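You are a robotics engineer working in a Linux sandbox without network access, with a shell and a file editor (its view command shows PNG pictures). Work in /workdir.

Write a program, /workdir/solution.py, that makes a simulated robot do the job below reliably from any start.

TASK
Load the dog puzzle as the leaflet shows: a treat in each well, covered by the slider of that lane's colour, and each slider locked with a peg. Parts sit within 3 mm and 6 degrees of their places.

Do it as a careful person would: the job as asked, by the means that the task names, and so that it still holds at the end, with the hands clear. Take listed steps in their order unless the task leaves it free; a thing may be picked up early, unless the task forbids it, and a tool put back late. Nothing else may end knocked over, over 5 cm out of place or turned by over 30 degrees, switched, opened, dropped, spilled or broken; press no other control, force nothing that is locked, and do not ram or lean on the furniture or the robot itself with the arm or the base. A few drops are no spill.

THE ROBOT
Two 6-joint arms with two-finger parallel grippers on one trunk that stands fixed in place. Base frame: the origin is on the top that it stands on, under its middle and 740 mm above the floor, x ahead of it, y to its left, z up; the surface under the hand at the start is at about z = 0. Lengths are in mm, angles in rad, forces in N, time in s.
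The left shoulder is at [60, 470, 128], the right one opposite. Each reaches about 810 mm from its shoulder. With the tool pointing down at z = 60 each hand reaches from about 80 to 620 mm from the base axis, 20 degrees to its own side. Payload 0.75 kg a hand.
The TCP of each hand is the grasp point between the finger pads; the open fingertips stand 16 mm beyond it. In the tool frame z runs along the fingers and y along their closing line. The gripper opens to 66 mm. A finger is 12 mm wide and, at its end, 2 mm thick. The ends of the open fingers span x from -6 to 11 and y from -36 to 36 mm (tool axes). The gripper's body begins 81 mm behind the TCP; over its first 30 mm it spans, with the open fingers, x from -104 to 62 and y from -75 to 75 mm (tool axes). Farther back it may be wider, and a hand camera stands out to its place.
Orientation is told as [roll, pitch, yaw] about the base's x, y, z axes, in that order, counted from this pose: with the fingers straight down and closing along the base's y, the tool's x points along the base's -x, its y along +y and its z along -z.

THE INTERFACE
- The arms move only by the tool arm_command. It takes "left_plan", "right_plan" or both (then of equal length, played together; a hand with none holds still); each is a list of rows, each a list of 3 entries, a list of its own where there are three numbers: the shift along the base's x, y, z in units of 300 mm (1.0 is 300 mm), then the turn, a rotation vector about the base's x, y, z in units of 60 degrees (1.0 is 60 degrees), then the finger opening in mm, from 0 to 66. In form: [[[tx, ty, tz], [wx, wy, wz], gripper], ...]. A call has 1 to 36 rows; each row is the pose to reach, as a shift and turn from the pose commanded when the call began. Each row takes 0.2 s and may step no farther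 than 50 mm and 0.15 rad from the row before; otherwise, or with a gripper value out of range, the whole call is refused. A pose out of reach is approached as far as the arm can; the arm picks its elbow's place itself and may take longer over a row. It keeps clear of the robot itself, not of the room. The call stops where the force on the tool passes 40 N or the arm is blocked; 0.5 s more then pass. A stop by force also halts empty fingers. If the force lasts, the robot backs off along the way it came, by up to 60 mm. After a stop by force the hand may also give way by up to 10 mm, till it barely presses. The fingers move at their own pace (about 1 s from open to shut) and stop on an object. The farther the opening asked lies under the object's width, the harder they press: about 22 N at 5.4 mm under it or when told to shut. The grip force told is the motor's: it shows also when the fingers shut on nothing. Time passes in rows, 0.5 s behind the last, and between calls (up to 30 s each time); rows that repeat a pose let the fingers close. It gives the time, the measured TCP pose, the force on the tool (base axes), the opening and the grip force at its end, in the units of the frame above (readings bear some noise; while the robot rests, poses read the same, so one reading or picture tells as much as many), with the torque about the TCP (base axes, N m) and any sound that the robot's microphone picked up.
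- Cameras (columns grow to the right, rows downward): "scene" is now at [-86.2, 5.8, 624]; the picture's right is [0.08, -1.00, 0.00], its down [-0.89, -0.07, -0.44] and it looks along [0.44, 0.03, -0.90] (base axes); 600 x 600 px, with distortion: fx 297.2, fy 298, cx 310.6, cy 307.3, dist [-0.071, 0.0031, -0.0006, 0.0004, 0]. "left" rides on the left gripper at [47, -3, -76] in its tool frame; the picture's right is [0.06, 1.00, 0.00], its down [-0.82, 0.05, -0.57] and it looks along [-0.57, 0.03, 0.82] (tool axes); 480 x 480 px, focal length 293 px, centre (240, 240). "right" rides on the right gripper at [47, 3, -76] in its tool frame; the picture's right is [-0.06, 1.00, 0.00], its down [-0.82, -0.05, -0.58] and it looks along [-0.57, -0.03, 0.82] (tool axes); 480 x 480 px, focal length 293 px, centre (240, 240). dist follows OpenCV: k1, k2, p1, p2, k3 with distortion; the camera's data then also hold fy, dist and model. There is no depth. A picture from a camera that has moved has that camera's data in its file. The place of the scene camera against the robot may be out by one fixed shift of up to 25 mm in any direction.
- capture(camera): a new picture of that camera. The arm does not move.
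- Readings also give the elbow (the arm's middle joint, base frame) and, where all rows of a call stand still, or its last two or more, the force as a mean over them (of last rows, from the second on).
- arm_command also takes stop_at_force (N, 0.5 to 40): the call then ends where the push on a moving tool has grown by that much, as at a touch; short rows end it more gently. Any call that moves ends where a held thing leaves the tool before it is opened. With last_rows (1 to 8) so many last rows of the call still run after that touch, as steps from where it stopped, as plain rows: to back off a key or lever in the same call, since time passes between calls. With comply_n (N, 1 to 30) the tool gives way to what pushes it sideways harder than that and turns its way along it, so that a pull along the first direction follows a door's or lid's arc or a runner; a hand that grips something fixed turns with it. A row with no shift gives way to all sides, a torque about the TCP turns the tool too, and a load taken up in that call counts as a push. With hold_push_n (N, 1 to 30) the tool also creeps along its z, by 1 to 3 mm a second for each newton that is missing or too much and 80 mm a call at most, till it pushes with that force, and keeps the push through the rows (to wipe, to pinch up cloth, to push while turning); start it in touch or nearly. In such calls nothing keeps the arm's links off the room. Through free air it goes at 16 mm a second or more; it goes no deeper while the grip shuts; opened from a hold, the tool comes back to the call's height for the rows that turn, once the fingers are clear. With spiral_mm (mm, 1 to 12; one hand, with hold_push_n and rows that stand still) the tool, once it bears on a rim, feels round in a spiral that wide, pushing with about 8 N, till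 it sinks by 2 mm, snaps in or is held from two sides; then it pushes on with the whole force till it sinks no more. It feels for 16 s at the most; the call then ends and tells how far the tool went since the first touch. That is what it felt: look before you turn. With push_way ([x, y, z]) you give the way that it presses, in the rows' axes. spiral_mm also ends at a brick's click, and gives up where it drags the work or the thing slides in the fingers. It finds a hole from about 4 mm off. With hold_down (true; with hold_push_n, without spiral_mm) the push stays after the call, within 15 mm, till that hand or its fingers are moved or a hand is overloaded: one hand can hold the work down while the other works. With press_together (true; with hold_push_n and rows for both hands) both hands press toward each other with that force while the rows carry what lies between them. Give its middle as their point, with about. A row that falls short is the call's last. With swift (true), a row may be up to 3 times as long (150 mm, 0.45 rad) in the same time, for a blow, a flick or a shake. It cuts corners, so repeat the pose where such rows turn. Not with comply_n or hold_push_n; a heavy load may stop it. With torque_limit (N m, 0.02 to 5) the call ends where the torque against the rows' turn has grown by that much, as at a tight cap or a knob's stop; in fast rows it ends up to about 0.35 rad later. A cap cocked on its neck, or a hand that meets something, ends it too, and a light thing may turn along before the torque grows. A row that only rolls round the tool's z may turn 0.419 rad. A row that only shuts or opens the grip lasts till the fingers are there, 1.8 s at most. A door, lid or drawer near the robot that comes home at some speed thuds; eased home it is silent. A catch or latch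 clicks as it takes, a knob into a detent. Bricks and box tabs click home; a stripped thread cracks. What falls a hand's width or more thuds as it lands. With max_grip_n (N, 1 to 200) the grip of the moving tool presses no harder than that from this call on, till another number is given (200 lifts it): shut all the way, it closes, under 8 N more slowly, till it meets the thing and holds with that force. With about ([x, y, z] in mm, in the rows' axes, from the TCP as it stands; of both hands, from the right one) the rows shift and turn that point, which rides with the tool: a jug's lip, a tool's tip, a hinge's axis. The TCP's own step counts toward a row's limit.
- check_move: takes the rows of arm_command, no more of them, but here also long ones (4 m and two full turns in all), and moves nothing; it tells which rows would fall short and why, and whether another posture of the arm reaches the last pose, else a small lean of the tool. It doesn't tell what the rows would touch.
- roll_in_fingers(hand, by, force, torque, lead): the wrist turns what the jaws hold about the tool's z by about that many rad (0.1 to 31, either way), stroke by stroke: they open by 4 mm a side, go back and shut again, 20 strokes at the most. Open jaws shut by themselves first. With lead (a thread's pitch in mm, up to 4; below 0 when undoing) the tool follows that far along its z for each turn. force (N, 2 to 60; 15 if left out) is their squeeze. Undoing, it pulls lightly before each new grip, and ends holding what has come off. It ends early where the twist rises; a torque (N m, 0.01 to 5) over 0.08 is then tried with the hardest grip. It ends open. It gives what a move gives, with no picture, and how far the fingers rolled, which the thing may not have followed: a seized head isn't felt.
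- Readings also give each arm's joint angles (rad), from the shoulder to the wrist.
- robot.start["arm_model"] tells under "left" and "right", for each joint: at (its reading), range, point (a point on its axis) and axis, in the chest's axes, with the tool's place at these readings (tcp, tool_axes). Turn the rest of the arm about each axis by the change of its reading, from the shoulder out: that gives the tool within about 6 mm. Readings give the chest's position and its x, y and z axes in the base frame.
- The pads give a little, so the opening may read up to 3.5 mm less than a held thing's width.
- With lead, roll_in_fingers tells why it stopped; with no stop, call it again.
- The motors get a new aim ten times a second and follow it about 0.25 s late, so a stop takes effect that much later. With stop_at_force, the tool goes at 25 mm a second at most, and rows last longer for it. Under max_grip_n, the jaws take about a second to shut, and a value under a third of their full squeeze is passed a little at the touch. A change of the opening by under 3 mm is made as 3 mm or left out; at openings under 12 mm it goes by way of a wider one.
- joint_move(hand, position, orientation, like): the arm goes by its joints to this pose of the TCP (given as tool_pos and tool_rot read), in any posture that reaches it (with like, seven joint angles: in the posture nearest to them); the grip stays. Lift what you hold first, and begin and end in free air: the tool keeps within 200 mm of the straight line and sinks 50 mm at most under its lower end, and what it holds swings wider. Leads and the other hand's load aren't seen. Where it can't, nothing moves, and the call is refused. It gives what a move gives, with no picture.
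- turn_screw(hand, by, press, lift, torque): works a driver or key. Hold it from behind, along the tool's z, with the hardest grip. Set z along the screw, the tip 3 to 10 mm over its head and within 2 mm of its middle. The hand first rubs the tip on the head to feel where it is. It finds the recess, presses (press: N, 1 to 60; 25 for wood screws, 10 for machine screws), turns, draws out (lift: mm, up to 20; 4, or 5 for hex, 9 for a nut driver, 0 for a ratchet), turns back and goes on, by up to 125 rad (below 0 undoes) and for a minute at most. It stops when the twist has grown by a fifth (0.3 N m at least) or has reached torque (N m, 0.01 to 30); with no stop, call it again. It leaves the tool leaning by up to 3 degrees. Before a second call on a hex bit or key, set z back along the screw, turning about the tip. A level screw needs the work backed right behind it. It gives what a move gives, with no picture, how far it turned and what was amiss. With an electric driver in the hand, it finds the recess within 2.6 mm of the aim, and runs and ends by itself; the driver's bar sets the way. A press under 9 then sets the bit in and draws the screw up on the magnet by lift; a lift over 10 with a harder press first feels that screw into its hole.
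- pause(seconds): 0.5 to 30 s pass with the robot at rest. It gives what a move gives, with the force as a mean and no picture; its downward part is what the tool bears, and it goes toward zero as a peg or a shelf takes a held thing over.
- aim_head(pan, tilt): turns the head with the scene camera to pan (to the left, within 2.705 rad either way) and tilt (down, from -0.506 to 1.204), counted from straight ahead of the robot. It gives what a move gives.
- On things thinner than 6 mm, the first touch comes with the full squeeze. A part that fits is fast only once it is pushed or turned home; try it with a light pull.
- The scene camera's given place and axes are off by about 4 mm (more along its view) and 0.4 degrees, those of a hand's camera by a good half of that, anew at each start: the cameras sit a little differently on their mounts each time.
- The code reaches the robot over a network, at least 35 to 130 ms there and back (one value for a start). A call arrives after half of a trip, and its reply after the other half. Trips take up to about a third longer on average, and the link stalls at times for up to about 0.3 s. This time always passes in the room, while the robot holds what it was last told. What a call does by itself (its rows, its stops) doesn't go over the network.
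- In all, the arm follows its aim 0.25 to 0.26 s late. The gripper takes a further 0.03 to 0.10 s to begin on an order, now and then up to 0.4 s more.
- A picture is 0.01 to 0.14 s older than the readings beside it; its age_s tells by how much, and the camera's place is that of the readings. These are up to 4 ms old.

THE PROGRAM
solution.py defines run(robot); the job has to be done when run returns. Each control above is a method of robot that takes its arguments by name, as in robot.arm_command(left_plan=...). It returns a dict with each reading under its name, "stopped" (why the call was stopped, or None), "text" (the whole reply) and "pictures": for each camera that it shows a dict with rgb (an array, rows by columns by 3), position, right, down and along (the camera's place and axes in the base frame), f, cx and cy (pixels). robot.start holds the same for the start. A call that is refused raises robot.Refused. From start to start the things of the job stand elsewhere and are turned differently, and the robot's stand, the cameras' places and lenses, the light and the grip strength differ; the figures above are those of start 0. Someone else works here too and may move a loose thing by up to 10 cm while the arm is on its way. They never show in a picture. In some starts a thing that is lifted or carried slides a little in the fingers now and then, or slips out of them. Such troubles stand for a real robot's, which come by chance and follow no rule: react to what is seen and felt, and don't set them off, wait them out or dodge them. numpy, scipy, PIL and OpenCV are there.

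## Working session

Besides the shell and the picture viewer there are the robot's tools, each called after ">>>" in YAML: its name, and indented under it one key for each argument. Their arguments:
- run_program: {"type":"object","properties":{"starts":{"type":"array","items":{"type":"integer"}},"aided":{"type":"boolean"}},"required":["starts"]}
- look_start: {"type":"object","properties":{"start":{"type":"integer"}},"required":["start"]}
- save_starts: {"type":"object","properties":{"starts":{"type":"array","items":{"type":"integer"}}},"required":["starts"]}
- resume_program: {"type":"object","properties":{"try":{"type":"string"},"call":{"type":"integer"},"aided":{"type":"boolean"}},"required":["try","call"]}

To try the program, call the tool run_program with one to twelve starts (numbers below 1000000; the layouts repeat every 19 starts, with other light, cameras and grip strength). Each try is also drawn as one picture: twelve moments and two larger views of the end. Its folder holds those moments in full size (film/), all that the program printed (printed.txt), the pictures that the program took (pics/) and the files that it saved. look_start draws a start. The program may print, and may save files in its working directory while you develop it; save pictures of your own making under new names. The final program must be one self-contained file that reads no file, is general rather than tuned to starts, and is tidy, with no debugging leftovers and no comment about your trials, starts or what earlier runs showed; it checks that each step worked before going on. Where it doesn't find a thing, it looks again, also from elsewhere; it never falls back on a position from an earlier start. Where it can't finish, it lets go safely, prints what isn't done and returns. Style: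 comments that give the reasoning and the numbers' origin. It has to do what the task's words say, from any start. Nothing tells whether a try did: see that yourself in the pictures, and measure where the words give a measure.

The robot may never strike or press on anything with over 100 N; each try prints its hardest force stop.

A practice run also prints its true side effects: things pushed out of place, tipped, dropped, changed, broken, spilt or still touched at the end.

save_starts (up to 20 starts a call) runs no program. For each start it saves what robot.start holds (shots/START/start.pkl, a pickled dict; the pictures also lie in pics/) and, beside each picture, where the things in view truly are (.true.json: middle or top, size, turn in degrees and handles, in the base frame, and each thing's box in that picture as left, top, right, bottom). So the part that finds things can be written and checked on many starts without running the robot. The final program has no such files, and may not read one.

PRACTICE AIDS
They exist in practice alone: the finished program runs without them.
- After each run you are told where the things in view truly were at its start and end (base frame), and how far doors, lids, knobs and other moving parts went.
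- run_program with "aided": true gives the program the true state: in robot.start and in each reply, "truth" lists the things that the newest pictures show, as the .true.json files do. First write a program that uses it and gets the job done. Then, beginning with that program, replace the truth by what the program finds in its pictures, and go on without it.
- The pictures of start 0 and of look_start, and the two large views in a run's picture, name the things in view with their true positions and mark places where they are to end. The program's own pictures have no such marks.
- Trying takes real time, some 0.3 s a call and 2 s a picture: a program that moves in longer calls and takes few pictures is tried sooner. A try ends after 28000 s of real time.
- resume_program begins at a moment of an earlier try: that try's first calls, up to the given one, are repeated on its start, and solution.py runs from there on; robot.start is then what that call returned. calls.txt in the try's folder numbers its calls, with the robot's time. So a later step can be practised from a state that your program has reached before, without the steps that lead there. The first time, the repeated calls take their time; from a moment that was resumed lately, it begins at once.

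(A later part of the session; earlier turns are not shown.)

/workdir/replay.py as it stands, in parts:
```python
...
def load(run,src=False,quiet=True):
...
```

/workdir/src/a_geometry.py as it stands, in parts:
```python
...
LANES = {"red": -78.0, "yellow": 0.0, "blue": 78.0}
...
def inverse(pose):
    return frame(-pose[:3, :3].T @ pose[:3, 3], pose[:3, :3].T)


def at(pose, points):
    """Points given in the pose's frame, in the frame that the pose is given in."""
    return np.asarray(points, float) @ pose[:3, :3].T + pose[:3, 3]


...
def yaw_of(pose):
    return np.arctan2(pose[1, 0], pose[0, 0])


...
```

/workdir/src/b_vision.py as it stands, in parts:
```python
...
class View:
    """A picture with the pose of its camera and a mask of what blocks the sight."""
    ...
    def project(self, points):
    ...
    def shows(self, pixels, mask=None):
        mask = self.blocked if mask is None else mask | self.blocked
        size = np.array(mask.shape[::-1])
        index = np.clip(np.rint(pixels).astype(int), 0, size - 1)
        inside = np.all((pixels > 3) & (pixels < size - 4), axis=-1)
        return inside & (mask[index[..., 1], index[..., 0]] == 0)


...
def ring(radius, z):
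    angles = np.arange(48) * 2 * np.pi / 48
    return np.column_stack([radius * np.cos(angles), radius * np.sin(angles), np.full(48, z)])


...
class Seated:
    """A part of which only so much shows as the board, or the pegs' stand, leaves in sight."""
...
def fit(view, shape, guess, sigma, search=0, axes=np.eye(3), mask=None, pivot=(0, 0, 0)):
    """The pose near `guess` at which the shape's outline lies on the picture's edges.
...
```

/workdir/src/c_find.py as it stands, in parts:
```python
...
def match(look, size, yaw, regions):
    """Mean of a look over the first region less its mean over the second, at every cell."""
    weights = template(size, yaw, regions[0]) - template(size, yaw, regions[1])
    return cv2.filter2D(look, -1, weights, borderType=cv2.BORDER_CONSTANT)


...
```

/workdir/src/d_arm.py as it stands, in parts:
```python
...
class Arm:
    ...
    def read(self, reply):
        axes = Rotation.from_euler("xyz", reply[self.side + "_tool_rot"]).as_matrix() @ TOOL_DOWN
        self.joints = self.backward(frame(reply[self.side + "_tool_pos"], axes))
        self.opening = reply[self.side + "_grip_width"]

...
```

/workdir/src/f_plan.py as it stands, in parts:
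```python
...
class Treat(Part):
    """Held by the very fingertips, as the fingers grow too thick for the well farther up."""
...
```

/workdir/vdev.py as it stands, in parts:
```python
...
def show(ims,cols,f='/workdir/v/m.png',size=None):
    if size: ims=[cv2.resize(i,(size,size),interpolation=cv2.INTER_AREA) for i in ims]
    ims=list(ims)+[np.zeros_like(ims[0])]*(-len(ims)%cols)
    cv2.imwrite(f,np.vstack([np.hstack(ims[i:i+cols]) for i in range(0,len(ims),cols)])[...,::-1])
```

```bash
cd /workdir && cat src/c_find.py src/d_arm.py src/e_calibration.py src/f_plan.py
```

```text
# --------------------------------------------------------------------------
# Finding things from afar: the picture is laid flat on a level plane, where
# sizes are in mm, and searched with templates of the things' colours.
# --------------------------------------------------------------------------
CELL = 3.0
MAP_X, MAP_Y = np.meshgrid(np.arange(-90, 700, CELL), np.arange(-660, 661, CELL), indexing="ij")


def ramp(values, low, high):
    return np.clip((values - low) / (high - low), 0, 1)


def flat_map(view, z):
    """How much each cell of the plane at height z looks like each material (0 to 1)."""
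    pixels = view.project(np.dstack([MAP_X, MAP_Y, np.full_like(MAP_X, z)]))
    red, green, blue = cv2.split(sample(view.log, pixels))
    seen = view.shows(pixels)
    u, v = red - green, blue - green
    table = seen & (u < -0.03) & (v < -0.03) & (green > 3.8)
    level = 4.7
    if table.sum() > 500:                   # the top's known green takes out the camera's colour cast
        u = u - np.median(u[table]) + TABLE_CHROMA[0]
        v = v - np.median(v[table]) + TABLE_CHROMA[1]
        level = np.median(green[table])
    # Typical (u, v): wood (0.28, -0.4), treat (0.43, -0.4), red (1.2, -0.15),
    # yellow (0.27, -1.4), blue (-0.6, 0.6), white (0.03, -0.1).
    looks = {"red": ramp(u, 0.6, 0.9), "yellow": ramp(-v, 0.7, 1.0) * ramp(u, -0.15, 0) * ramp(-u, -0.7, -0.5),
             "blue": ramp(v - u, 0.35, 0.7), "warm": ramp(u, 0.08, 0.2),
             "white": ramp(red - level, -0.1, 0.2) * ramp(-np.hypot(u - 0.04, v + 0.1), -0.26, -0.16)}
    looks["top"] = ramp(-u, 0.04, 0.09) * ramp(-v, -0.05, 0.02)
    looks["wood"] = looks["warm"] * ramp(-v, 0.18, 0.28) * (1 - looks["red"]) * (1 - looks["yellow"])
    looks["liver"] = ramp(u, 0.15, 0.32) * ramp(-u, -0.85, -0.65) * ramp(level - green, -0.1, 0.25) * (1 - looks["yellow"])
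    return {name: (look * seen).astype(np.float32) for name, look in looks.items()}


def template(size, yaw, region):
    """A filter that averages over region(x, y), for a thing turned by yaw."""
    steps = np.arange(-int(size / CELL), int(size / CELL) + 1) * CELL
    x, y = np.meshgrid(steps, steps, indexing="ij")
    c, s = np.cos(yaw), np.sin(yaw)
    inside = region(c * x + s * y, c * y - s * x).astype(np.float32)
    return inside / inside.sum()


def oblong(half_x, half_y, rim=12.0):
    """Regions for template(): a rectangle, and a rim round it."""
    def beyond(x, y):
        return np.maximum(np.abs(x) - half_x, np.abs(y) - half_y)
    return (lambda x, y: beyond(x, y) < 0), (lambda x, y: np.abs(beyond(x, y) - 4 - rim / 2) < rim / 2)


def circle(radius, inner, outer):
    return (lambda x, y: np.hypot(x, y) < radius), (lambda x, y: (np.hypot(x, y) > inner) & (np.hypot(x, y) < outer))


def match(look, size, yaw, regions):
    """Mean of a look over the first region less its mean over the second, at every cell."""
    weights = template(size, yaw, regions[0]) - template(size, yaw, regions[1])
    return cv2.filter2D(look, -1, weights, borderType=cv2.BORDER_CONSTANT)


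def peaks(scores, yaws, z, least, spacing):
    """Poses at the local maxima of a stack of score maps (one for each yaw), best first."""
    best, found = np.max(scores, axis=0), []
    while best.max() > least and len(found) < 8:
        cell = np.unravel_index(np.argmax(best), best.shape)
        x, y = MAP_X[cell], MAP_Y[cell]
        found.append(upright(x, y, z, yaws[np.argmax([score[cell] for score in scores])]))
        best = np.where(np.hypot(MAP_X - x, MAP_Y - y) < spacing, 0, best)
    return found


def spot_board(view):
    """The board: a wooden oblong, which way round its outline fits better."""
    looks = flat_map(view, FLOOR_Z)
    body = np.maximum(looks["warm"], looks["blue"])
    yaws = deg(np.arange(0, 180, 4))
    scores = [match(body, 185, yaw, oblong(BOARD_X, BOARD_Y)) for yaw in yaws]
    for guess in peaks(scores, yaws, 0.0, 0.4, 100)[:3]:
        pose, share = max((fit(view, BOARD, guess @ upright(0, 0, 0, half), (10, 10, 15, 0.01, 0.01, 0.06), 8)
                           for half in (0, np.pi)), key=lambda found: found[1])
        if share > 0.5:
            return [pose]
    return []


def spot_sliders(view, colour, z):
    """A disc of that colour that lies at height z; a paw print has under a third of its area."""
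    score = match(flat_map(view, z + DISC_H)[colour], 50, 0, circle(DISC_R - 3, DISC_R + 7, DISC_R + 17))
    return peaks([score], [0.0], z, 0.5, 60)


def spot_treats(view):
    """Small brown spots that stand free; those with the white dish round them come first."""
    looks = flat_map(view, DISH_Z + TREAT_SIZE / 2)
    spot, around = (template(30, 0, region) for region in circle(8, 19, 27))
    score = cv2.filter2D(looks["liver"], -1, spot) - 3 * cv2.filter2D(looks["liver"], -1, around)
    return peaks([score * (1 + cv2.filter2D(looks["white"], -1, around))], [0.0], DISH_Z, 0.5, 25)


def spot_block(view):
    """The pegs' stand: a narrow wooden oblong; the pegs show as white on it."""
    wood = flat_map(view, 0.7 * BLOCK_H)["wood"]
    yaws = deg(np.arange(0, 180, 4))
    scores = [match(wood, 125, yaw, oblong(BLOCK_X, BLOCK_Y + 3)) for yaw in yaws]
    return peaks(scores, yaws, 0.0, 0.45, 80)


def spot_leaflet(view):
    """The leaflet's foot: a white strip with the bare top before it and at its ends."""
    white = flat_map(view, 0.0)["white"] * (MAP_X > 150)    # nearer, the pale floor shows past the top's edge
    yaws = deg(np.arange(-30, 31, 3))
    regions = (lambda x, y: (np.abs(x - 12) < 12) & (np.abs(y) < LEAFLET_Y),
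               lambda x, y: (np.abs(x + 3) < 27) & (np.abs(y) < LEAFLET_Y + 40) & ((x < -4) | (np.abs(y) > LEAFLET_Y + 10)))
    return peaks([match(white, 260, yaw, regions) for yaw in yaws], yaws, 0.0, 0.35, 400)[:1]


def spot_pegs(view, holes):
    """The poses that a peg would have in these holes, the whitest first."""
    def whiteness(hole):
        white = flat_map(view, hole[2, 3] + BALL_Z)["white"]
        white = cv2.filter2D(white, -1, template(12, 0, lambda x, y: np.hypot(x, y) < 10))
        return white[np.hypot(MAP_X - hole[0, 3], MAP_Y - hole[1, 3]) < 12].max(initial=0)
    return sorted(holes, key=whiteness, reverse=True)


def spot_on_board(view, board, empty_view, empty_board):
    """Where the board looks otherwise than it did when empty; both views are from the head."""
    places = np.dstack([MAP_X, MAP_Y, np.full_like(MAP_X, RAIL_Z)])
    local = at(inverse(board), places)
    change = sample(view.log, view.project(places)) - sample(empty_view.log, empty_view.project(at(empty_board, local)))
    on_board = BOARD.height(local) > WELL_Z
    change = np.abs(change - np.median(change[on_board], axis=0)).max(axis=2) * on_board
    score = cv2.filter2D(change.astype(np.float32), -1, template(12, 0, lambda x, y: np.hypot(x, y) < 9))
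    return peaks([score], [0.0], FLOOR_Z, 0.12, 25)


def bare_places(view, radius):
    """Places (x, y) round which the picture shows nothing but the green top."""
    disc = template(radius, 0, lambda x, y: np.hypot(x, y) < radius)
    bare = cv2.filter2D(flat_map(view, 0.0)["top"], -1, disc, borderType=cv2.BORDER_CONSTANT) > 0.96
    return np.column_stack([MAP_X[bare], MAP_Y[bare]])


# --------------------------------------------------------------------------
# The arms.  Joints: waist, shoulder, elbow, forearm roll, wrist pitch, tool roll.
# --------------------------------------------------------------------------
UPPER_ARM, FOREARM, HAND = np.array([59.55, 0.0, 300.0]), 300.0, 199.7     # links, from arm_model
REACH = 595.0           # shoulder to wrist; the arm is stretched at 606
ROLL_LIMIT = 2.85       # the tool roll's range is 3.05; its zero may be off by 0.15
# A joint comes to rest short of its command: by its friction against the way it
# came, and by its sag under the arm's weight.  Both were measured by small moves
# to and fro.  The sag is in rad for each mm of level lever to the TCP.
FRICTION = np.array([2.0, 12.5, 7.0, 2.5, 4.0, 2.5]) / 1000
SAG = np.array([0.0, 21.0, 13.0, 6.0, 6.0, 0.0]) / 1000 / 500
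OPEN, FULL_GRIP = 66.0, 200.0
PARK_X, PARK_Z = 280.0, 240.0               # before its shoulder an arm hides nothing on the top


class Setback(Exception):
    """A step did not work out; the hands are to withdraw before it is tried afresh."""


class Missing(Setback):
    """A search from all sides has not found a part."""


class Arm:
    """One arm with its camera.  Its methods take and give true poses of the tool."""

    def __init__(self, robot, side):
        self.robot, self.side = robot, side
        start = robot.start
        self.shoulder = np.add(start["chest position"], start["arm_model"][side]["point"][1])
        self.zero_errors = np.zeros(6)      # true joint angles less the read ones
        self.extra_lag = np.zeros(6)        # what FRICTION and SAG leave unexplained; learnt on the way
        self.order = OPEN                   # the opening last asked for
        self.read(start)
        self.mount = inverse(self.pose) @ camera_pose(start["pictures"][side])     # the camera in the tool frame
        # Rows count from the last command, which the robot never tells: it has to be tracked.
        self.command = self.joints + 0.6 * self.sag(self.joints)

    def forward(self, joints):
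        upper = rot_z(joints[0]) @ rot_y(joints[1])
        fore = upper @ rot_y(joints[2])
        tool = fore @ rot_z(joints[3]) @ rot_y(joints[4]) @ rot_z(joints[5])
        return frame(self.shoulder + upper @ UPPER_ARM + FOREARM * fore[:, 2] + HAND * tool[:, 2], tool)

    def wrist(self, pose):
        return pose[:3, 3] - HAND * pose[:3, 2] - self.shoulder

    def backward(self, pose):
        """Joint angles for a pose, with the elbow up."""
        wrist = self.wrist(pose)
        span, upper, knee = np.linalg.norm(wrist), np.linalg.norm(UPPER_ARM), np.arctan2(*UPPER_ARM[::2])
        bend = np.arccos(np.clip((span ** 2 - upper ** 2 - FOREARM ** 2) / (2 * upper * FOREARM), -1, 1))
        waist = np.arctan2(wrist[1], wrist[0])
        slope = np.arccos(wrist[2] / span) - np.arctan2(FOREARM * np.sin(bend), upper + FOREARM * np.cos(bend))
        rest = (rot_z(waist) @ rot_y(slope + bend)).T @ pose[:3, :3]
        return np.array([waist, slope - knee, bend + knee, np.arctan2(rest[1, 2], rest[0, 2]),
                         np.arccos(rest[2, 2]), np.arctan2(rest[2, 1], -rest[2, 0])])

    def sag(self, joints):
        heights = np.array([self.forward(joints + step)[2, 3] for step in np.eye(6) * 1e-4])
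        return SAG * (heights - self.forward(joints)[2, 3]) / 1e-4

    def reaches(self, pose):
        return 190 < np.linalg.norm(self.wrist(pose)) <= REACH and abs(self.backward(pose)[5]) < ROLL_LIMIT

    def leant_into_reach(self, pose, pivot=None):
        """The pose, tipped about the TCP or the pivot just so far that the arm is long enough."""
        pivot = pose[:3, 3] if pivot is None else pivot
        tip = rot(deg(1) * unit(np.cross(self.wrist(pose), UP)))
        for _ in range(50):
            if np.linalg.norm(self.wrist(pose)) <= REACH:
                break
            pose = frame(pivot - tip @ pivot, tip) @ pose
        return pose

    def hanging(self, place, roll=0.0):
        """Fingers down at this place; at no roll the camera is on the shoulder's side."""
        x, y, _ = np.subtract(place, self.shoulder)
        return frame(place, rot_z(np.arctan2(y, x) + roll) @ TOOL_DOWN)

    @property
    def pose(self):
        return self.forward(self.joints + self.zero_errors)

    def read(self, reply):
        axes = Rotation.from_euler("xyz", reply[self.side + "_tool_rot"]).as_matrix() @ TOOL_DOWN
        self.joints = self.backward(frame(reply[self.side + "_tool_pos"], axes))
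        self.opening = reply[self.side + "_grip_width"]

    def look(self):
        """A picture from the hand, taken at rest: it is a little older than any reading beside it."""
        self.read(self.robot.pause(seconds=0.5))
        view = View(self.robot.capture(camera=self.side)["pictures"][self.side], self.pose @ self.mount)
        view.blocked = view.covered(Fingers(self.opening).bodies, self.pose, 3)
        return view

    def send(self, commands, **limits):
        """Play commands (joint angles), one row each."""
        origin = self.forward(self.command)
        rows = [[((pose - origin)[:3, 3] / 300).tolist(),
                 (rot_vector(pose[:3, :3] @ origin[:3, :3].T) / deg(60)).tolist(), float(self.order)]
                for pose in map(self.forward, commands)]
        try:
            reply = self.robot.arm_command(**{self.side + "_plan": rows}, **limits)
        except self.robot.Refused as refusal:
            raise Setback(f"a move of the {self.side} arm was refused: {refusal}") from refusal
        self.read(reply)
        self.command = commands[-1]
        astray = np.linalg.norm((self.forward(self.command) - self.forward(self.joints))[:3, 3]) > 45
        if reply["stopped"] or astray:      # the robot has then set its command to where the tool is
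            self.command = self.joints
            raise Setback(f"the {self.side} arm was stopped: {reply['stopped'] or 'it fell short'}")

    def follow(self, path):
        """Go through these poses, commanding each joint ahead by the lag that it will have."""
        last, commands = self.joints, []
        lag = self.command - self.joints - self.sag(self.joints) - self.extra_lag
        drag = np.clip(lag / FRICTION, -1, 1)
        for pose in path:
            wanted = self.backward(pose) - self.zero_errors
            drag = np.clip(drag + (wanted - last) / 0.0005, -1, 1)
            command = wanted + self.sag(wanted) + self.extra_lag + FRICTION * drag
            before = commands[-1] if commands else self.command
            count = steps_between(self.forward(before), self.forward(command), 46.0, 0.135)   # a row's limits
            commands += list(np.linspace(before, command, count + 1)[1:])
            last = wanted
        # A call of 14 rows turns by under 2 rad, where rotation vectors still differ about as turns do.
        for first in range(0, len(commands), 14):
            self.send(commands[first:first + 14])
        return last - self.joints

    def move(self, goal, step=35.0):
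        """Go straight to the goal.  The turn follows the joints, so it never winds past their ends."""
        start = self.pose
        first, last = self.backward(start), self.backward(goal)
        count = max(steps_between(start, goal, step, 0.1), int(np.ceil(np.abs(last - first).max() / 0.1)))
        path = [frame(start[:3, 3] + share * (goal - start)[:3, 3],
                      self.forward(first + share * (last - first))[:3, :3])
                for share in np.arange(1, count) / count]
        return self.follow([self.leant_into_reach(pose) for pose in path] + [goal])

    def settle(self, goal, tolerance, point=(0, 0, 0), step=35.0):
        """Go to the goal through free air and correct until the point (tool frame) is within tolerance.

        Every stop scatters by about 0.8 mm, so a tighter tolerance takes a few tries.
        Height counts a third, as it never has to be as exact.
        """
        learnt = self.extra_lag
        for _ in range(8):
            missing = self.move(goal, step)
            error = np.linalg.norm((at(self.pose, point) - at(goal, point)) * (1, 1, 1 / 3))
            if error < tolerance:
                break
            self.extra_lag = np.clip(self.extra_lag + 0.4 * missing, learnt - 0.012, learnt + 0.012)
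        else:                               # something is in the way, which is no lag to be kept
            self.extra_lag = learnt

    def travel(self, goal, height):
        """Go to the goal by way of this height of the TCP, over all that stands on the top."""
        start = self.pose
        if start[2, 3] < height - 8:
            self.move(self.leant_into_reach(raised(start, height - start[2, 3])))
        if goal[2, 3] < height - 8:
            self.settle(self.leant_into_reach(raised(goal, height - goal[2, 3])), 6.0)
        self.settle(self.leant_into_reach(goal), 3.0)

    def rise(self, height):
        self.move(self.leant_into_reach(raised(self.pose, height)), step=10)

    def grip(self, opening, force=FULL_GRIP):
        self.order = opening
        self.send([self.command] * 3, max_grip_n=force)

    def park(self):
        goal = self.hanging((PARK_X, self.shoulder[1], PARK_Z))
        if gap(self.pose, goal) > 30:
            self.move(self.leant_into_reach(raised(self.pose, max(170 - self.pose[2, 3], 0))))
            self.move(goal)


# --------------------------------------------------------------------------
# Calibration
# --------------------------------------------------------------------------
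BOARD_MARKS = np.array([(x, y, FLOOR_Z) for x in LANES.values() for y in (-50.0, 0.0, 50.0)])


def measure_mount(arm, view):
    """The camera sits some mm off its told place; the fingers in its picture show how far.

    Gives the camera's pose in the tool frame, and how clear the fingers' outline was.
    """
    fingers = Fingers(arm.opening)
    pose, share = max((fit(view.unblocked(), fingers, frame(back * view.pose[:3, 2]) @ arm.pose,
                           (4, 4, 4, 1e-4, 1e-4, 0.01), 24, view.pose[:3, :3], pivot=arm.mount[:3, 3])
                       for back in np.arange(-10, 11, 2.5)), key=lambda found: found[1])
    return inverse(pose) @ view.pose, share


def agreed_mount(mounts):
    """The measure that most others bear out: with one edge in shadow, a single one can be far off."""
    def support(found):
        return found[1] + sum(share for mount, share in mounts if np.linalg.norm((mount - found[0])[:3, 3]) < 1)
    return max(mounts, key=support)[0]


def sight_board_roughly(view, guess, slack):
    """The board, where the camera may point `slack` rad off its reading."""
    eye, axis = view.pose[:3, 3], view.pose[:3, 2]
    fits = []
    for twist in np.arange(-2, 3) * slack * 0.6:
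        turn = rot(twist * axis)
        fits.append(fit(view, BOARD, frame(eye - turn @ eye, turn) @ guess, (15, 15, 15) + (slack,) * 3,
                        int(12 + 330 * slack), pivot=at(inverse(guess), eye)))
    pose = max(fits, key=lambda found: found[1])[0]
    pose, share = fit(view, BOARD, pose, (10, 10, 10, 0.05, 0.05, 0.05))
    if share < 0.5:
        raise Setback("the board is not where it was")
    return pose


def solve_zero_errors(arms, sightings, board):
    """The joints' zero errors, and the board's pose, on which all sightings of the board agree.

    A sighting is an arm, its read joint angles and the board's pose in its camera's frame.
    """
    # Spread of the unknowns: zero errors as the wrists' 2 to 6 degrees suggest; the
    # board's x, y and yaw as far as the scene camera may be out; it lies on z = 0.
    spread = np.array([0.015, 0.015, 0.015, 0.06, 0.06, 0.06] * len(arms) + [15, 15, 0.5, 0.01])

    def unpack(scaled):
        values = scaled * spread
        return dict(zip(arms, values[:-4].reshape(-1, 6))), upright(*(values[-4:] + (*board[:2, 3], 0, yaw_of(board))))

    def misfit(scaled):
        errors, pose = unpack(scaled)
        return np.concatenate([
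            (at(arm.forward(joints + errors[arm]) @ arm.mount @ seen, BOARD_MARKS) - at(pose, BOARD_MARKS)).ravel()
            for arm, joints, seen in sightings])

    best = least_squares(lambda scaled: np.r_[misfit(scaled) / 1.5, scaled], np.zeros(len(spread))).x
    return (*unpack(best), np.sqrt(np.mean(misfit(best) ** 2)))


# --------------------------------------------------------------------------
# The parts, and how to hold them
# --------------------------------------------------------------------------
def turns(angles):
    return [upright(0, 0, 0, deg(angle)) for angle in angles]


class Part:
    """What there is to know about the part that goes into a lane.

    grip_point (its own frame) is held at pad (tool frame), with this force, by fingers that
    come `gape` apart and stand `width` apart on it.  pick_turns and put_turns are the ways
    in which it may be taken and be brought to its stations (board frame), the last of which
    is its place.  `clear` is the height of its underside while it is aimed at the first.
    Sigmas for fit(): slack for a standing part, slip for a held one, and play for one in
    its place, where it is looked for at each of the offsets `strays`.
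    """

    def __init__(self, lane):
        self.lane, self.x = lane, LANES[lane]
        self.name = f"{self.kind} for the {lane} lane"

    def fills(self, opening):
        """Whether fingers that stand this far apart have it between them; the pads give by up to 3.5 mm."""
        return self.width - 4.5 < opening < self.width + 3

    def holds(self):
        """Poses of the tool in the part's frame, each with its cost: a lean gains reach but spoils the view."""
        for sideways, ahead in self.leans:
            yield (frame(self.grip_point, rot(deg([sideways, ahead, 0])) @ TOOL_DOWN) @ frame(-np.array(self.pad)),
                   (np.hypot(1.5 * sideways, ahead) / 8) ** 2)

    def error(self, pose):
        """Distance and angle between a pose (board frame) and the part's place."""
        error = inverse(self.stations[-1]) @ pose
        return np.linalg.norm(error[:3, 3]), np.linalg.norm(rot_vector(error[:3, :3]))


class Treat(Part):
    """Held by the very fingertips, as the fingers grow too thick for the well farther up."""
    kind, shape, held_shape, seated_shape = "treat", TREAT, TREAT_ON_WOOD, TreatTop()
    grip_point, pad, width, gape = (0, 0, 13.0), (3.0, 0, 11.0), TREAT_SIZE, 36.0
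    force, clear = 4.5, FLOOR_Z + 5         # soft food dents from 7 N on
    leans = [(0, ahead) for ahead in (0, -5, 5, -10, 10)]
    pick_turns = put_turns = turns((0, 90, 180, 270))
    slack = play = (4, 4, 0.5, 0.003, 0.003, 0.2)
    slip = (2, 0.3, 1, 1e-4, 0.05, 1e-4)
    strays = turns((0, 30, -30))

    def __init__(self, lane):
        super().__init__(lane)
        # It is let go 8 mm over the bottom: much deeper, the opening fingers would wedge in the rim.
        self.stations = [upright(self.x, WELL_Y, z) for z in (WELL_Z + 8, WELL_Z)]


class Slider(Part):
    """Held by its knob with the fingers before and behind it, so that one can push it along the lane.

    The lane leaves 1.2 mm a side, about what the arm can hit.  So the disc goes in tipped and
    ASIDE toward its high edge, which passes over the rail; that triples the room for error.
    """
    kind, TIP, ASIDE = "slider", deg(12), 2.5
    grip_point, pad, width, gape = (0, 0, 27.0), (1.5, 0, 0.0), 2 * KNOB_R, 40.0
    force, clear = FULL_GRIP, RAIL_Z + 11
    leans = [(0, ahead) for ahead in (0, -6, 6, -12, 12, -18, 18)]
    pick_turns = turns(range(0, 360, 15))
    push_turns = turns(half + skew for half in (0, 180) for skew in (0, -15, 15, -30, 30))
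    put_turns = [tipped @ turn for tipped, turn in itertools.product(
        (frame((-ASIDE, 0, 0), rot_y(TIP)), frame((ASIDE, 0, 0), rot_y(-TIP))), push_turns)]
    slack, play = (4, 4, 0.5, 0.003, 0.003, 1e-4), (1.5, 4, 0.5, 0.003, 0.003, 1e-4)
    slip = (2, 2, 2, 0.03, 0.03, 1e-4)
    strays = [upright(0, -back, 0) for back in range(0, 85, 6)]

    def __init__(self, lane):
        super().__init__(lane)
        self.shape = self.held_shape = self.seated_shape = SLIDERS[lane]
        # It goes in midway between the lane's near end and the lips, so low that its low edge
        # just meets the floor, and is home at the far end.
        self.stations = [upright(self.x, (FRONT_Y + LIP_Y) / 2 + 3, FLOOR_Z + DISC_R * np.sin(self.TIP)),
                         upright(self.x, BACK_Y - DISC_R, FLOOR_Z)]


class Peg(Part):
    """Held across both balls of its head, which fixes its turn."""
    kind, shape, held_shape, seated_shape = "peg", PEG, HELD_PEG, PEG
    grip_point, pad, width, gape = (0, 0, BALL_Z), (1.5, 0, 4.0), 2 * BALL_R, 34.0
    force, clear = FULL_GRIP, FLOOR_Z + 4
    leans = list(itertools.product((0, -4, 4, -8, 8), (0, -5, 5, -10, 10, -15, 15)))
    pick_turns = put_turns = turns((0, 180))
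    slack, play = (4, 4, 0.5, 0.02, 0.02, 0.1), (0.7, 0.7, 3, 0.01, 0.01, 0.15)
    slip = (1, 0.3, 1, 0.01, 0.03, 1e-4)
    strays = turns((0, 30, -30, 60, -60, 90)) + [upright(0, 0, up) for up in (8, 16)]

    def __init__(self, lane):
        super().__init__(lane)
        self.stations = [upright(self.x, HOLE_Y, HOLE_Z)]


HOVER = 36.0            # over a grip: the fingertips are then clear of the part, and a peg is out of its hole
POLE_R = 45.0           # the head's pole stands at the base frame's origin
GRIPPER_BODY = box(83, 75, -111, -81) - (21, 0, 0)


def pose_cost(arm, pose, leaflet):
    """How awkward it is to work at this pose of the tool; inf where the arm cannot."""
    if not (arm.reaches(pose) and arm.reaches(raised(pose, HOVER))):
        return np.inf
    corners = at(pose, GRIPPER_BODY)
    room = np.hypot(*corners[:, :2].T).min() - POLE_R
    if leaflet is not None:
        x, y, z = at(inverse(leaflet), corners).T
        room = min(room, np.maximum(z * LEAFLET_X / LEAFLET_H - x, np.abs(y) - LEAFLET_Y).min())
    lean = np.pi - tilt_of(pose)
    return (arm.backward(pose)[5] / 2) ** 2 + (max(35 - room, 0) / 10) ** 2 + (lean / deg(40)) ** 2


def best_turn(arm, hold, poses, options, leaflet):
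    """The cost and the best of the part's turns, for bringing it to all of these poses."""
    costs = [max(pose_cost(arm, pose @ turn @ hold, leaflet) for pose in poses) for turn in options]
    return min(costs), options[int(np.argmin(costs))]


Plan = collections.namedtuple("Plan", "cost arm hold pick_turn put_turn")


def plan_carry(arms, part, source, pick_turns, targets, put_turns, leaflet):
    """The cheapest way to take the part from the source to the targets without a new grip."""
    best = Plan(np.inf, None, None, None, None)
    for arm, (hold, cost) in itertools.product(arms, part.holds()):
        if cost < best.cost:
            pick_cost, pick_turn = best_turn(arm, hold, [source], pick_turns, leaflet)
            put_cost, put_turn = best_turn(arm, hold, targets, put_turns, leaflet)
            if cost + pick_cost + put_cost < best.cost:
                best = Plan(cost + pick_cost + put_cost, arm, hold, pick_turn, put_turn)
    return best
```

```bash
cd /workdir && cat devwrap.py replay.py vdev.py score.py ed.py chk.py; ls runs | tail -30
```

```text
# ===== development wrapper (not part of the final program) =====
_run, _fit, _follow = run, fit, Arm.follow
_LOG = []
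class _Recorder:
    def __init__(s, robot):
        s._r, s.start, s.Refused = robot, robot.start, robot.Refused
        _LOG.append(('start', {}, robot.start))
    def __getattr__(s, name):
        def call(**kw):
            try:
                reply = getattr(s._r, name)(**kw)
            except s.Refused as e:
                _LOG.append((name, kw, ('refused', str(e)))); raise
            _LOG.append((name, kw, reply))
            return reply
        return call
def run(robot):
    import pickle, traceback, builtins
    trace = open('trace.txt', 'w')
    def _print(*a):
        builtins.print(len(_LOG) - 1, *a, file=trace)
        if not str(a[0]).startswith(' '): builtins.print(len(_LOG) - 1, *a)
    _run.__globals__['print'] = _print
    np.set_printoptions(suppress=True, precision=2, linewidth=170)
    try:
        _run(_Recorder(robot))
    except Exception:
        traceback.print_exc()
    trace.close()
    pickle.dump(_LOG, open('log.pkl', 'wb'))
"""replay.py RUN : runs that try's own solution.py (or src with SRC=1) against its recorded replies and keeps every fit."""
import sys,os,glob,pickle,json,traceback,io,contextlib
import numpy as np, cv2
import vdev
from vdev import overlay,show
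class End(BaseException): pass
class Replay:
    class Refused(Exception): pass
    def __init__(s,log): s.log=log; s.start=log[0][2]; s.i=0; s.warned=False
    def __getattr__(s,name):
        def call(**kw):
            s.i+=1
            if s.i>=len(s.log) or s.log[s.i][0]!=name: raise End(f'replay ends at {s.i} ({name})')
            r=s.log[s.i][2]
            if isinstance(r,tuple): raise s.Refused(r[1])
            return r
        return call
def caller():
    f=sys._getframe(2)
    while f.f_code.co_name[0]=='<' and f.f_back: f=f.f_back
    return f.f_code.co_name
def load(run,src=False,quiet=True):
    d=glob.glob(f'/workdir/runs/{run}*')[0] if run[-1]!='/' else '/workdir/runs/'+run[:-1]
    log=pickle.load(open(d+'/log.pkl','rb'))
    code=''.join(open(f).read() for f in sorted(glob.glob('/workdir/src/*.py'))) if src else open(d+'/solution.py').read().split('# ===== development')[0]
    G={}; exec(code,G); R=Replay(log); fits=[]; moves=[]; f0=G['fit']; m0=G['Arm'].follow; jobs=[]
    def fit(view,shape,guess,sigma,search=0,*a,**k):
        p,sh=f0(view,shape,guess,sigma,search,*a,**k)
        fits.append(dict(i=R.i,view=G['copy'].copy(view),shape=shape,guess=guess,pose=p,share=sh,mask=k.get('mask'),by=caller())); return p,sh
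    def follow(arm,path,*a,**k):
        rec=dict(i0=R.i,side=arm.side,q0=arm.joints,c0=arm.command,goal=path[-1],n=len(path),extra=arm.extra_lag,by=[sys._getframe(j).f_code.co_name for j in (2,3)],ze=arm.zero_errors)
        try: return m0(arm,path,*a,**k)
        finally: rec.update(i=R.i,q=arm.joints,c=arm.command,pose=arm.pose,wanted=arm.backward(path[-1])-arm.zero_errors,sag=arm.sag(arm.joints)); moves.append(rec)
    G['fit']=fit; G['Arm'].follow=follow; j0=G['Job'].__init__
    def ji(s,*a): j0(s,*a); jobs.append(s)
    G['Job'].__init__=ji
    out=io.StringIO()
    try:
        with contextlib.redirect_stdout(out if quiet else sys.stdout): G['run'](R)
    except End as e: print(e)
    except Exception as e: print('EXC',repr(e),'at',R.i) if quiet else traceback.print_exc()
    return dict(G=G,log=log,fits=fits,moves=moves,job=jobs[0],dir=d)
def pic(f,crop=None,scale=1,label=True):
    v=f['view']; c=None
    if crop:
        pts=f['shape'].outline(v,f['pose'])[0]
        c=(v.project(pts.mean(0) if len(pts) else f['pose'][:3,3]),crop)
    im=overlay(v,[(f['shape'],f['pose'])],scale,f['mask'],flip=v.rgb.shape[0]==480,crop=c)
    cv2.putText(im,'%d %s %.2f'%(f['i'],f['by'],f['share']),(3,14),0,.5,(255,255,0),1)
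    return im
if __name__=='__main__':
    if len(sys.argv)>2 and os.path.exists('/workdir/v/m.png'): os.remove('/workdir/v/m.png')
    D=load(sys.argv[1],bool(os.environ.get('SRC')))
    F=D['fits']
    if len(sys.argv)>2:
        a,b=map(int,sys.argv[2].split(':')); best={}
        for f in F:
            k=(f['i'],f['by'],type(f['shape']).__name__)
            if a<=f['i']<=b and (k not in best or f['share']>best[k]['share']): best[k]=f
        only=sys.argv[3].split(',') if len(sys.argv)>3 else None
        L=[f for f in best.values() if not only or any(o in f['by'] for o in only)][:12]
        cr=int(os.environ.get('CROP',0))
        show([pic(f,cr or None,2 if cr else 1) for f in L],min(4,len(L)),size=380)
    else:
        best={}
        for f in F: k=(f['i'],f['by']); best[k]=max(best.get(k,0),f['share'])
        print(' '.join('%d:%s:%.0f'%(i,b.split('_')[-1][:5],100*v) for (i,b),v in best.items() if i>27))
import glob,pickle,json
exec(''.join(open(f).read() for f in sorted(glob.glob('/workdir/src/*.py'))))
np.set_printoptions(suppress=True,precision=2,linewidth=170)
def tool_read(r,h): return frame(r[h+'_tool_pos'],Rotation.from_euler('xyz',r[h+'_tool_rot']).as_matrix()@TOOL_DOWN)
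def overlay(view,items,scale=2,mask=None,flip=True,crop=None):
    im=cv2.resize(view.rgb.clip(0,255).astype(np.uint8),None,fx=scale,fy=scale,interpolation=cv2.INTER_CUBIC)
    m=view.blocked if mask is None else view.blocked|mask
    cs,_=cv2.findContours(cv2.resize(m,None,fx=scale,fy=scale,interpolation=cv2.INTER_NEAREST),cv2.RETR_LIST,cv2.CHAIN_APPROX_SIMPLE); cv2.drawContours(im,cs,-1,(255,0,255),1)
    for shape,T in items:
        X,n,c=shape.outline(view,T); u=view.project(X); ok=view.shows(u)
        if not ok.any(): continue
        o,f=find_edges(view,u[ok],n[ok],c[ok],2)
        for p,g in zip(u[ok],f&(abs(o)<1)): cv2.circle(im,tuple(((p+.5)*scale-.5).round().astype(int).tolist()),1,(0,255,255) if g else (255,0,0),-1)
    if crop is not None:
        c,r=crop; x,y=np.clip(c,r,im.shape[0]/scale-r).astype(int); im=im[(y-r)*scale:(y+r)*scale,(x-r)*scale:(x+r)*scale]
    return np.ascontiguousarray(im[::-1,::-1] if flip else im)
def show(ims,cols,f='/workdir/v/m.png',size=None):
    if size: ims=[cv2.resize(i,(size,size),interpolation=cv2.INTER_AREA) for i in ims]
    ims=list(ims)+[np.zeros_like(ims[0])]*(-len(ims)%cols)
    cv2.imwrite(f,np.vstack([np.hstack(ims[i:i+cols]) for i in range(0,len(ims),cols)])[...,::-1])
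"""score.py RUN : each part's last true pose in the board's frame, from the aided log"""
import pickle,sys,glob,numpy as np
for d in sorted(glob.glob(f'runs/{sys.argv[1]}*')):
    L=pickle.load(open(d+'/log.pkl','rb')); last={}
    for n,k,r in L:
        if n!='capture' or 'truth' not in r: continue
        B=[t for t in r['truth'] if 'board' in t['name']]
        if not B: continue
        B=B[0]; a=np.radians(B['yaw']); R=np.array([[np.cos(a),np.sin(a)],[-np.sin(a),np.cos(a)]])
        for t in r['truth']:
            p=R@(np.array(t['centre'][:2])-B['centre'][:2]); lane=int(np.clip(round(p[0]/78),-1,1))
            for kind,y,z,per in (('treat',37.1,21,90),('slider',37.1,51,0),('peg',0,48,180)):
                if t['name'].endswith(kind) and abs(p[0])<125 and abs(p[1])<80 and t['centre'][2]<z+4:
                    last[kind,lane]=(np.hypot(p[0]-78*lane,p[1]-y),abs((t['yaw']-B['yaw']+per/2)%per-per/2) if per else 0)
    print(d[5:],' | '.join(kind+' '+' '.join('%.1f/%d'%last.get((kind,l),(99,99)) for l in (-1,0,1)) for kind in ('treat','slider','peg')))
def sub(f,a,b):
    import glob
    f=glob.glob('/workdir/src/%s_*.py'%f)[0]
    s=open(f).read(); assert s.count(a)==1,(f,a,s.count(a)); open(f,'w').write(s.replace(a,b))
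def between(f,a,b,new):
    import glob
    f=glob.glob('/workdir/src/%s_*.py'%f)[0]
    s=open(f).read(); assert s.count(a)==1,(f,a,s.count(a)); i=s.index(a); j=s.index(b,i+len(a)) if b else len(s); open(f,'w').write(s[:i]+new+s[j:])
import re,glob,sys,numpy as np
np.set_printoptions(suppress=True,precision=1,linewidth=170)
A={}
for f in sorted(sum((glob.glob('runs/%s*/trace.txt'%p) for p in sys.argv[1:]),[])):
    last={}
    for l in open(f):
        m=re.match(r'(\d+)\s+check (\w+) in the (\w+) lane share ([\d.]+) \[(.*?)\] \[(.*?)\]',l)
        if m: last[m[2],m[3]]=(f.split('/')[1],int(m[1]),float(m[4]),*map(float,m[5].split()),*map(float,m[6].split()))
    for (k,lane),v in last.items(): A.setdefault(k,[]).append(v)
for k,V in A.items():
    N=np.array([v[2:] for v in V]); d=np.hypot(N[:,1],N[:,2]); yaw=(N[:,6]+45)%90-45
    print(k,len(V),'share min',np.sort(N[:,0])[:5].round(2).tolist(),'mean',N[:,1:4].mean(0),'sd',N[:,1:4].std(0),'dist top',np.sort(d)[::-1][:8],'yaw top',np.sort(abs(yaw))[::-1][:8],'tilt',np.sort(np.hypot(N[:,4],N[:,5]))[::-1][:4])
    print('   worst',[(V[i][0],V[i][1]) for i in np.argsort(-d)[:3]],'yaw',[(V[i][0],V[i][1]) for i in np.argsort(-abs(yaw))[:3]])
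012_start10
012_start15
012_start18
012_start2
012_start22
012_start23
012_start25
012_start27
012_start36
012_start9
013_start1001
013_start10010
013_start11011
013_start12012
013_start2002
013_start3003
013_start4004
013_start5005
013_start6006
013_start7007
013_start8008
013_start9009
014_start3
015_start11
015_start3
016_start11
016_start6
017_start10010
017_start3003
017_start8008
```

```bash
cd /workdir && grep -n "check treat" runs/017_*/trace.txt; cat pick_pics.py; CROP=45 python3 pick_pics.py sight_seated 45 017_start10010:200 017_start8008:179 017_start8008:185 2>&1 | tail -3
```

```text
runs/017_start10010/trace.txt:17:112    check treat in the red lane share 0.72 [-0.4  -1.39 -0.01] [-0.02  0.    0.56]
runs/017_start10010/trace.txt:28:149    check treat in the yellow lane share 0.81 [0.43 0.34 0.02] [-0.   -0.01 -0.01]
runs/017_start10010/trace.txt:37:200    check treat in the blue lane share 0.78 [-0.02  0.44 -0.08] [-0.   -0.01 -7.12]
runs/017_start3003/trace.txt:11:86    check treat in the blue lane share 0.72 [-2.02  0.81  0.29] [-0.01 -0.    1.59]
runs/017_start3003/trace.txt:20:123    check treat in the yellow lane share 0.83 [-0.91  0.21  0.38] [-0.01 -0.    0.04]
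runs/017_start3003/trace.txt:29:163    check treat in the red lane share 0.86 [-0.49  0.61  0.2 ] [-0.01 -0.    1.84]
runs/017_start8008/trace.txt:11:88    check treat in the blue lane share 0.72 [ 0.26  0.05 -0.04] [ 0.    0.02 -1.66]
runs/017_start8008/trace.txt:20:134    check treat in the yellow lane share 0.83 [ 0.2  -0.03 -0.1 ] [0.   0.02 1.47]
runs/017_start8008/trace.txt:29:179    check treat in the red lane share 0.50 [ 2.29 -1.22 -0.05] [-0.    0.01 -1.46]
runs/017_start8008/trace.txt:31:185    check treat in the red lane share 0.69 [ 1.57 -1.18 -0.02] [ 0.    0.01 -7.44]
"""pick_pics.py by crop RUN:i ... : overlays of chosen fits"""
from replay import *
by,crop=sys.argv[1],int(sys.argv[2]); ims=[]; cache={}
for a in sys.argv[3:]:
    run,i=a.split(':')
    if run not in cache: cache[run]=load(run+'/',bool(os.environ.get('SRC')))['fits']
    F=[f for f in cache[run] if f['i']==int(i) and by in f['by']]
    if F: ims.append(pic(max(F,key=lambda f:f['share']),crop or None,2 if crop else 1))
show(ims,min(3,len(ims)),size=400)
```

```bash
cd /workdir && python3 pick_pics.py sight_seated 40 017_start10010:200 017_start8008:179 017_start8008:185 017_start3003:86 017_start3003:123 017_start10010:112 2>&1 | tail -3
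```

```text
(no output)
```

View /workdir/v/m.png

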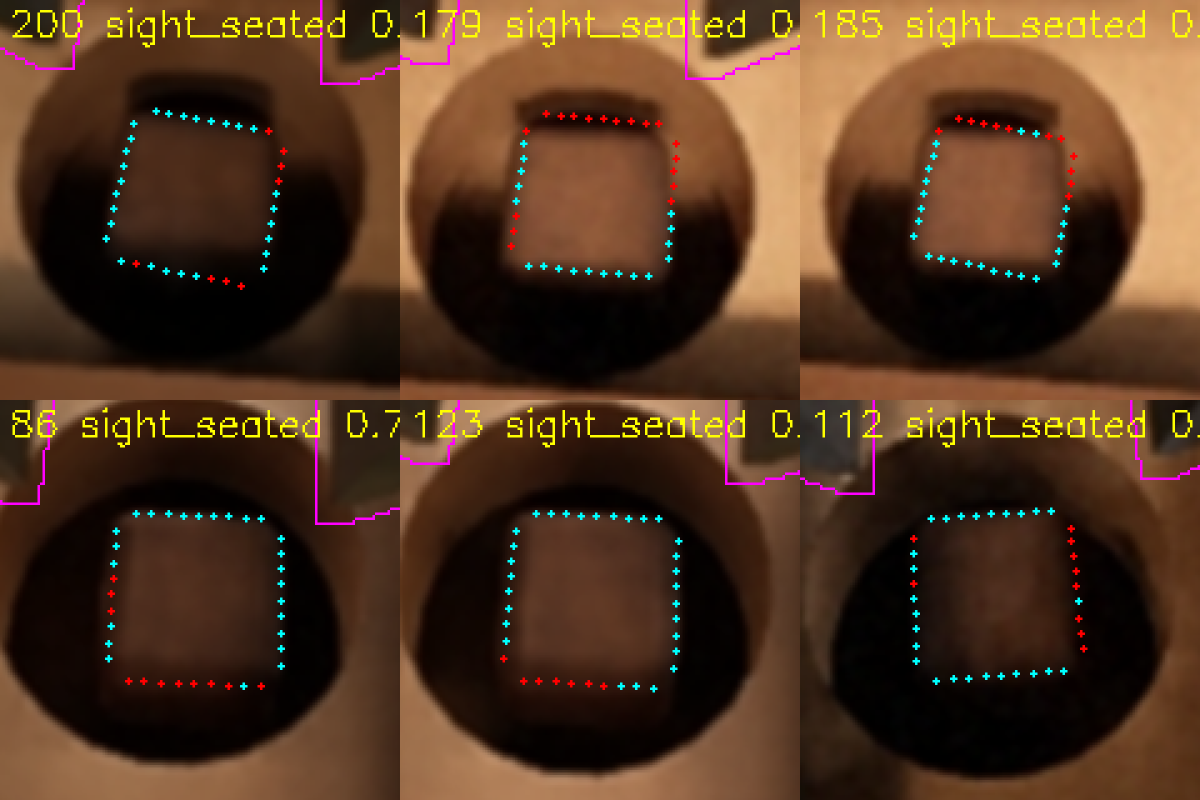

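```bash
cd /workdir && cat > w1.py <<'E'
"""collect hand views of the treat phase with board pose and which wells are filled"""
import sys,re,pickle
from replay import *
run=sys.argv[1]
D=load(run+'/')
tr=open(D['dir']+'/trace.txt').read().splitlines()
filled={}; end=1e9
for l in tr:
    m=re.match(r'(\d+)\s+check treat in the (\w+) lane',l)
    if m: filled.setdefault(m[2],int(m[1]))
    if 'slider' in l: end=min(end,int(l.split()[0]))
out=[]; seen=set()
for f in D['fits'][::-1]:
    if type(f['shape']).__name__=='Board' and f['view'].rgb.shape[0]==480 and f['i'] in filled.values() and f['i'] not in seen:
        seen.add(f['i']); v=f['view']
        out.append(dict(run=run,i=f['i'],pic=D['log'][f['i']][2]['pictures'],pose=v.pose,blocked=v.blocked,board=f['pose'],filled=[l for l,i in filled.items() if i<=f['i']],now=[l for l,i in filled.items() if i==f['i']][0]))
pickle.dump(out,open('cache/wells_%s.pkl'%run,'wb')); print(run,len(out))
E
ls runs | grep -E '^01[237]_' | OMP_NUM_THREADS=1 timeout 550 xargs -P2 -I{} python3 w1.py {} 2>&1 | tr '\n' ';'
```

```text
012_start10 3;012_start15 3;012_start18 3;012_start2 3;012_start22 3;012_start23 3;012_start25 3;012_start27 3;012_start36 3;012_start9 3;013_start1001 3;013_start10010 3;013_start11011 3;013_start12012 3;013_start2002 3;013_start3003 3;013_start4004 3;013_start5005 3;013_start7007 3;013_start6006 3;013_start8008 3;013_start9009 3;017_start3003 3;017_start10010 3;017_start8008 3;
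```

```bash
cd /workdir && ls cache | grep -c wells && cat > w2.py <<'E'
from vdev import *
import sys
S=[w for f in sorted(glob.glob('cache/wells_*.pkl')) for w in pickle.load(open(f,'rb'))]
rows=[]
for w in S:
    pic=list(w['pic'].values())[0]
    v=View(pic,w['pose']); v.blocked=w['blocked']; B=w['board']
    for lane in LANES:
        t=Treat(lane)
        pts=v.project(at(B@t.stations[-1],ring(14,16)))
        if not v.shows(pts).all(): continue
        R=[fit(v,Seated(t.seated_shape,B),B@t.stations[-1]@s,t.play,8,B[:3,:3],pivot=t.grip_point) for s in t.strays]
        E=[inverse(B@t.stations[-1])@p for p,_ in R]
        rows.append((w['run'],w['i'],lane,lane in w['filled'],lane==w['now'],[s for _,s in R],[np.degrees(yaw_of(e)) for e in E]))
for name,sel in (('now',lambda r:r[4]),('filled side',lambda r:r[3] and not r[4]),('empty',lambda r:not r[3])):
    X=[r for r in rows if sel(r)]
    print(name,len(X),'first',np.sort([r[5][0] for r in X]).round(2).tolist())
    print('   best',np.sort([max(r[5]) for r in X]).round(2).tolist())
    if name=='now': print('   yaw first sd %.2f'%np.std([r[6][0] for r in X]),'best sd %.2f'%np.std([r[6][int(np.argmax(r[5]))] for r in X]))
E
OMP_NUM_THREADS=1 timeout 500 python3 w2.py
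```

```text
25
now 65 first [0.5, 0.53, 0.58, 0.61, 0.61, 0.64, 0.67, 0.67, 0.67, 0.69, 0.69, 0.69, 0.69, 0.69, 0.69, 0.69, 0.72, 0.72, 0.72, 0.72, 0.75, 0.75, 0.75, 0.75, 0.75, 0.78, 0.78, 0.78, 0.78, 0.78, 0.78, 0.81, 0.81, 0.81, 0.81, 0.81, 0.83, 0.83, 0.83, 0.83, 0.83, 0.83, 0.83, 0.83, 0.86, 0.86, 0.86, 0.86, 0.86, 0.86, 0.86, 0.89, 0.89, 0.89, 0.89, 0.92, 0.92, 0.92, 0.92, 0.92, 0.92, 0.94, 0.97, 0.97, 0.97]
   best [0.5, 0.58, 0.64, 0.64, 0.67, 0.67, 0.69, 0.69, 0.69, 0.72, 0.72, 0.72, 0.72, 0.72, 0.75, 0.75, 0.75, 0.75, 0.75, 0.75, 0.75, 0.75, 0.78, 0.78, 0.78, 0.78, 0.78, 0.78, 0.81, 0.81, 0.81, 0.81, 0.83, 0.83, 0.83, 0.83, 0.83, 0.83, 0.86, 0.86, 0.86, 0.86, 0.86, 0.86, 0.86, 0.86, 0.86, 0.89, 0.89, 0.89, 0.89, 0.92, 0.92, 0.92, 0.92, 0.92, 0.92, 0.92, 0.94, 0.94, 0.94, 0.97, 0.97, 0.97, 0.97]
   yaw first sd 1.65 best sd 2.23
filled side 58 first [0.0, 0.0, 0.0, 0.0, 0.0, 0.0, 0.0, 0.0, 0.39, 0.39, 0.44, 0.5, 0.52, 0.53, 0.53, 0.53, 0.54, 0.56, 0.58, 0.58, 0.58, 0.61, 0.61, 0.61, 0.62, 0.62, 0.64, 0.65, 0.67, 0.67, 0.69, 0.7, 0.72, 0.72, 0.72, 0.72, 0.72, 0.72, 0.75, 0.78, 0.78, 0.78, 0.78, 0.8, 0.81, 0.81, 0.81, 0.81, 0.81, 0.81, 0.83, 0.83, 0.85, 0.86, 0.86, 0.89, 0.92, 0.97]
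   best [0.0, 0.0, 0.0, 0.0, 0.0, 0.0, 0.39, 0.42, 0.44, 0.5, 0.52, 0.53, 0.56, 0.58, 0.58, 0.58, 0.58, 0.58, 0.58, 0.61, 0.61, 0.62, 0.62, 0.64, 0.64, 0.67, 0.69, 0.69, 0.7, 0.7, 0.72, 0.72, 0.72, 0.72, 0.72, 0.75, 0.77, 0.77, 0.78, 0.78, 0.78, 0.78, 0.81, 0.81, 0.81, 0.81, 0.81, 0.83, 0.83, 0.83, 0.83, 0.85, 0.86, 0.86, 0.86, 0.92, 0.92, 0.97]
empty 33 first [0.19, 0.28, 0.28, 0.28, 0.28, 0.31, 0.31, 0.31, 0.31, 0.33, 0.33, 0.36, 0.36, 0.36, 0.36, 0.36, 0.36, 0.36, 0.36, 0.36, 0.36, 0.36, 0.38, 0.39, 0.39, 0.39, 0.42, 0.44, 0.44, 0.47, 0.5, 0.51, 0.56]
   best [0.31, 0.31, 0.33, 0.36, 0.36, 0.36, 0.36, 0.36, 0.36, 0.38, 0.38, 0.39, 0.39, 0.39, 0.39, 0.42, 0.42, 0.42, 0.43, 0.44, 0.44, 0.45, 0.46, 0.47, 0.47, 0.47, 0.49, 0.49, 0.5, 0.51, 0.53, 0.53, 0.56]
```

```bash
cd /workdir && cat > w3.py <<'E'
from vdev import *
import sys
S=[w for f in sorted(glob.glob('cache/wells_*.pkl')) for w in pickle.load(open(f,'rb'))]
em,fu=[],[]
for w in S:
    pic=list(w['pic'].values())[0]
    v=View(pic,w['pose']); v.blocked=w['blocked']; B=w['board']
    for lane in LANES:
        t=Treat(lane)
        pts=v.project(at(B@t.stations[-1],ring(14,16)))
        if not v.shows(pts).all(): continue
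        c=v.project(at(B@t.stations[-1],(0,0,18)))
        im=cv2.getRectSubPix(np.asarray(pic['rgb']),(110,110),tuple(map(float,c)))
        im=(255*(im/255.)**0.6).astype(np.uint8)[::-1,::-1]
        if lane not in w['filled']: em.append(im)
        elif lane==w['now']: fu.append(im)
show(em[:30]+fu[::2][:30],10,size=120)
E
python3 w3.py
```

```text
(no output)
```

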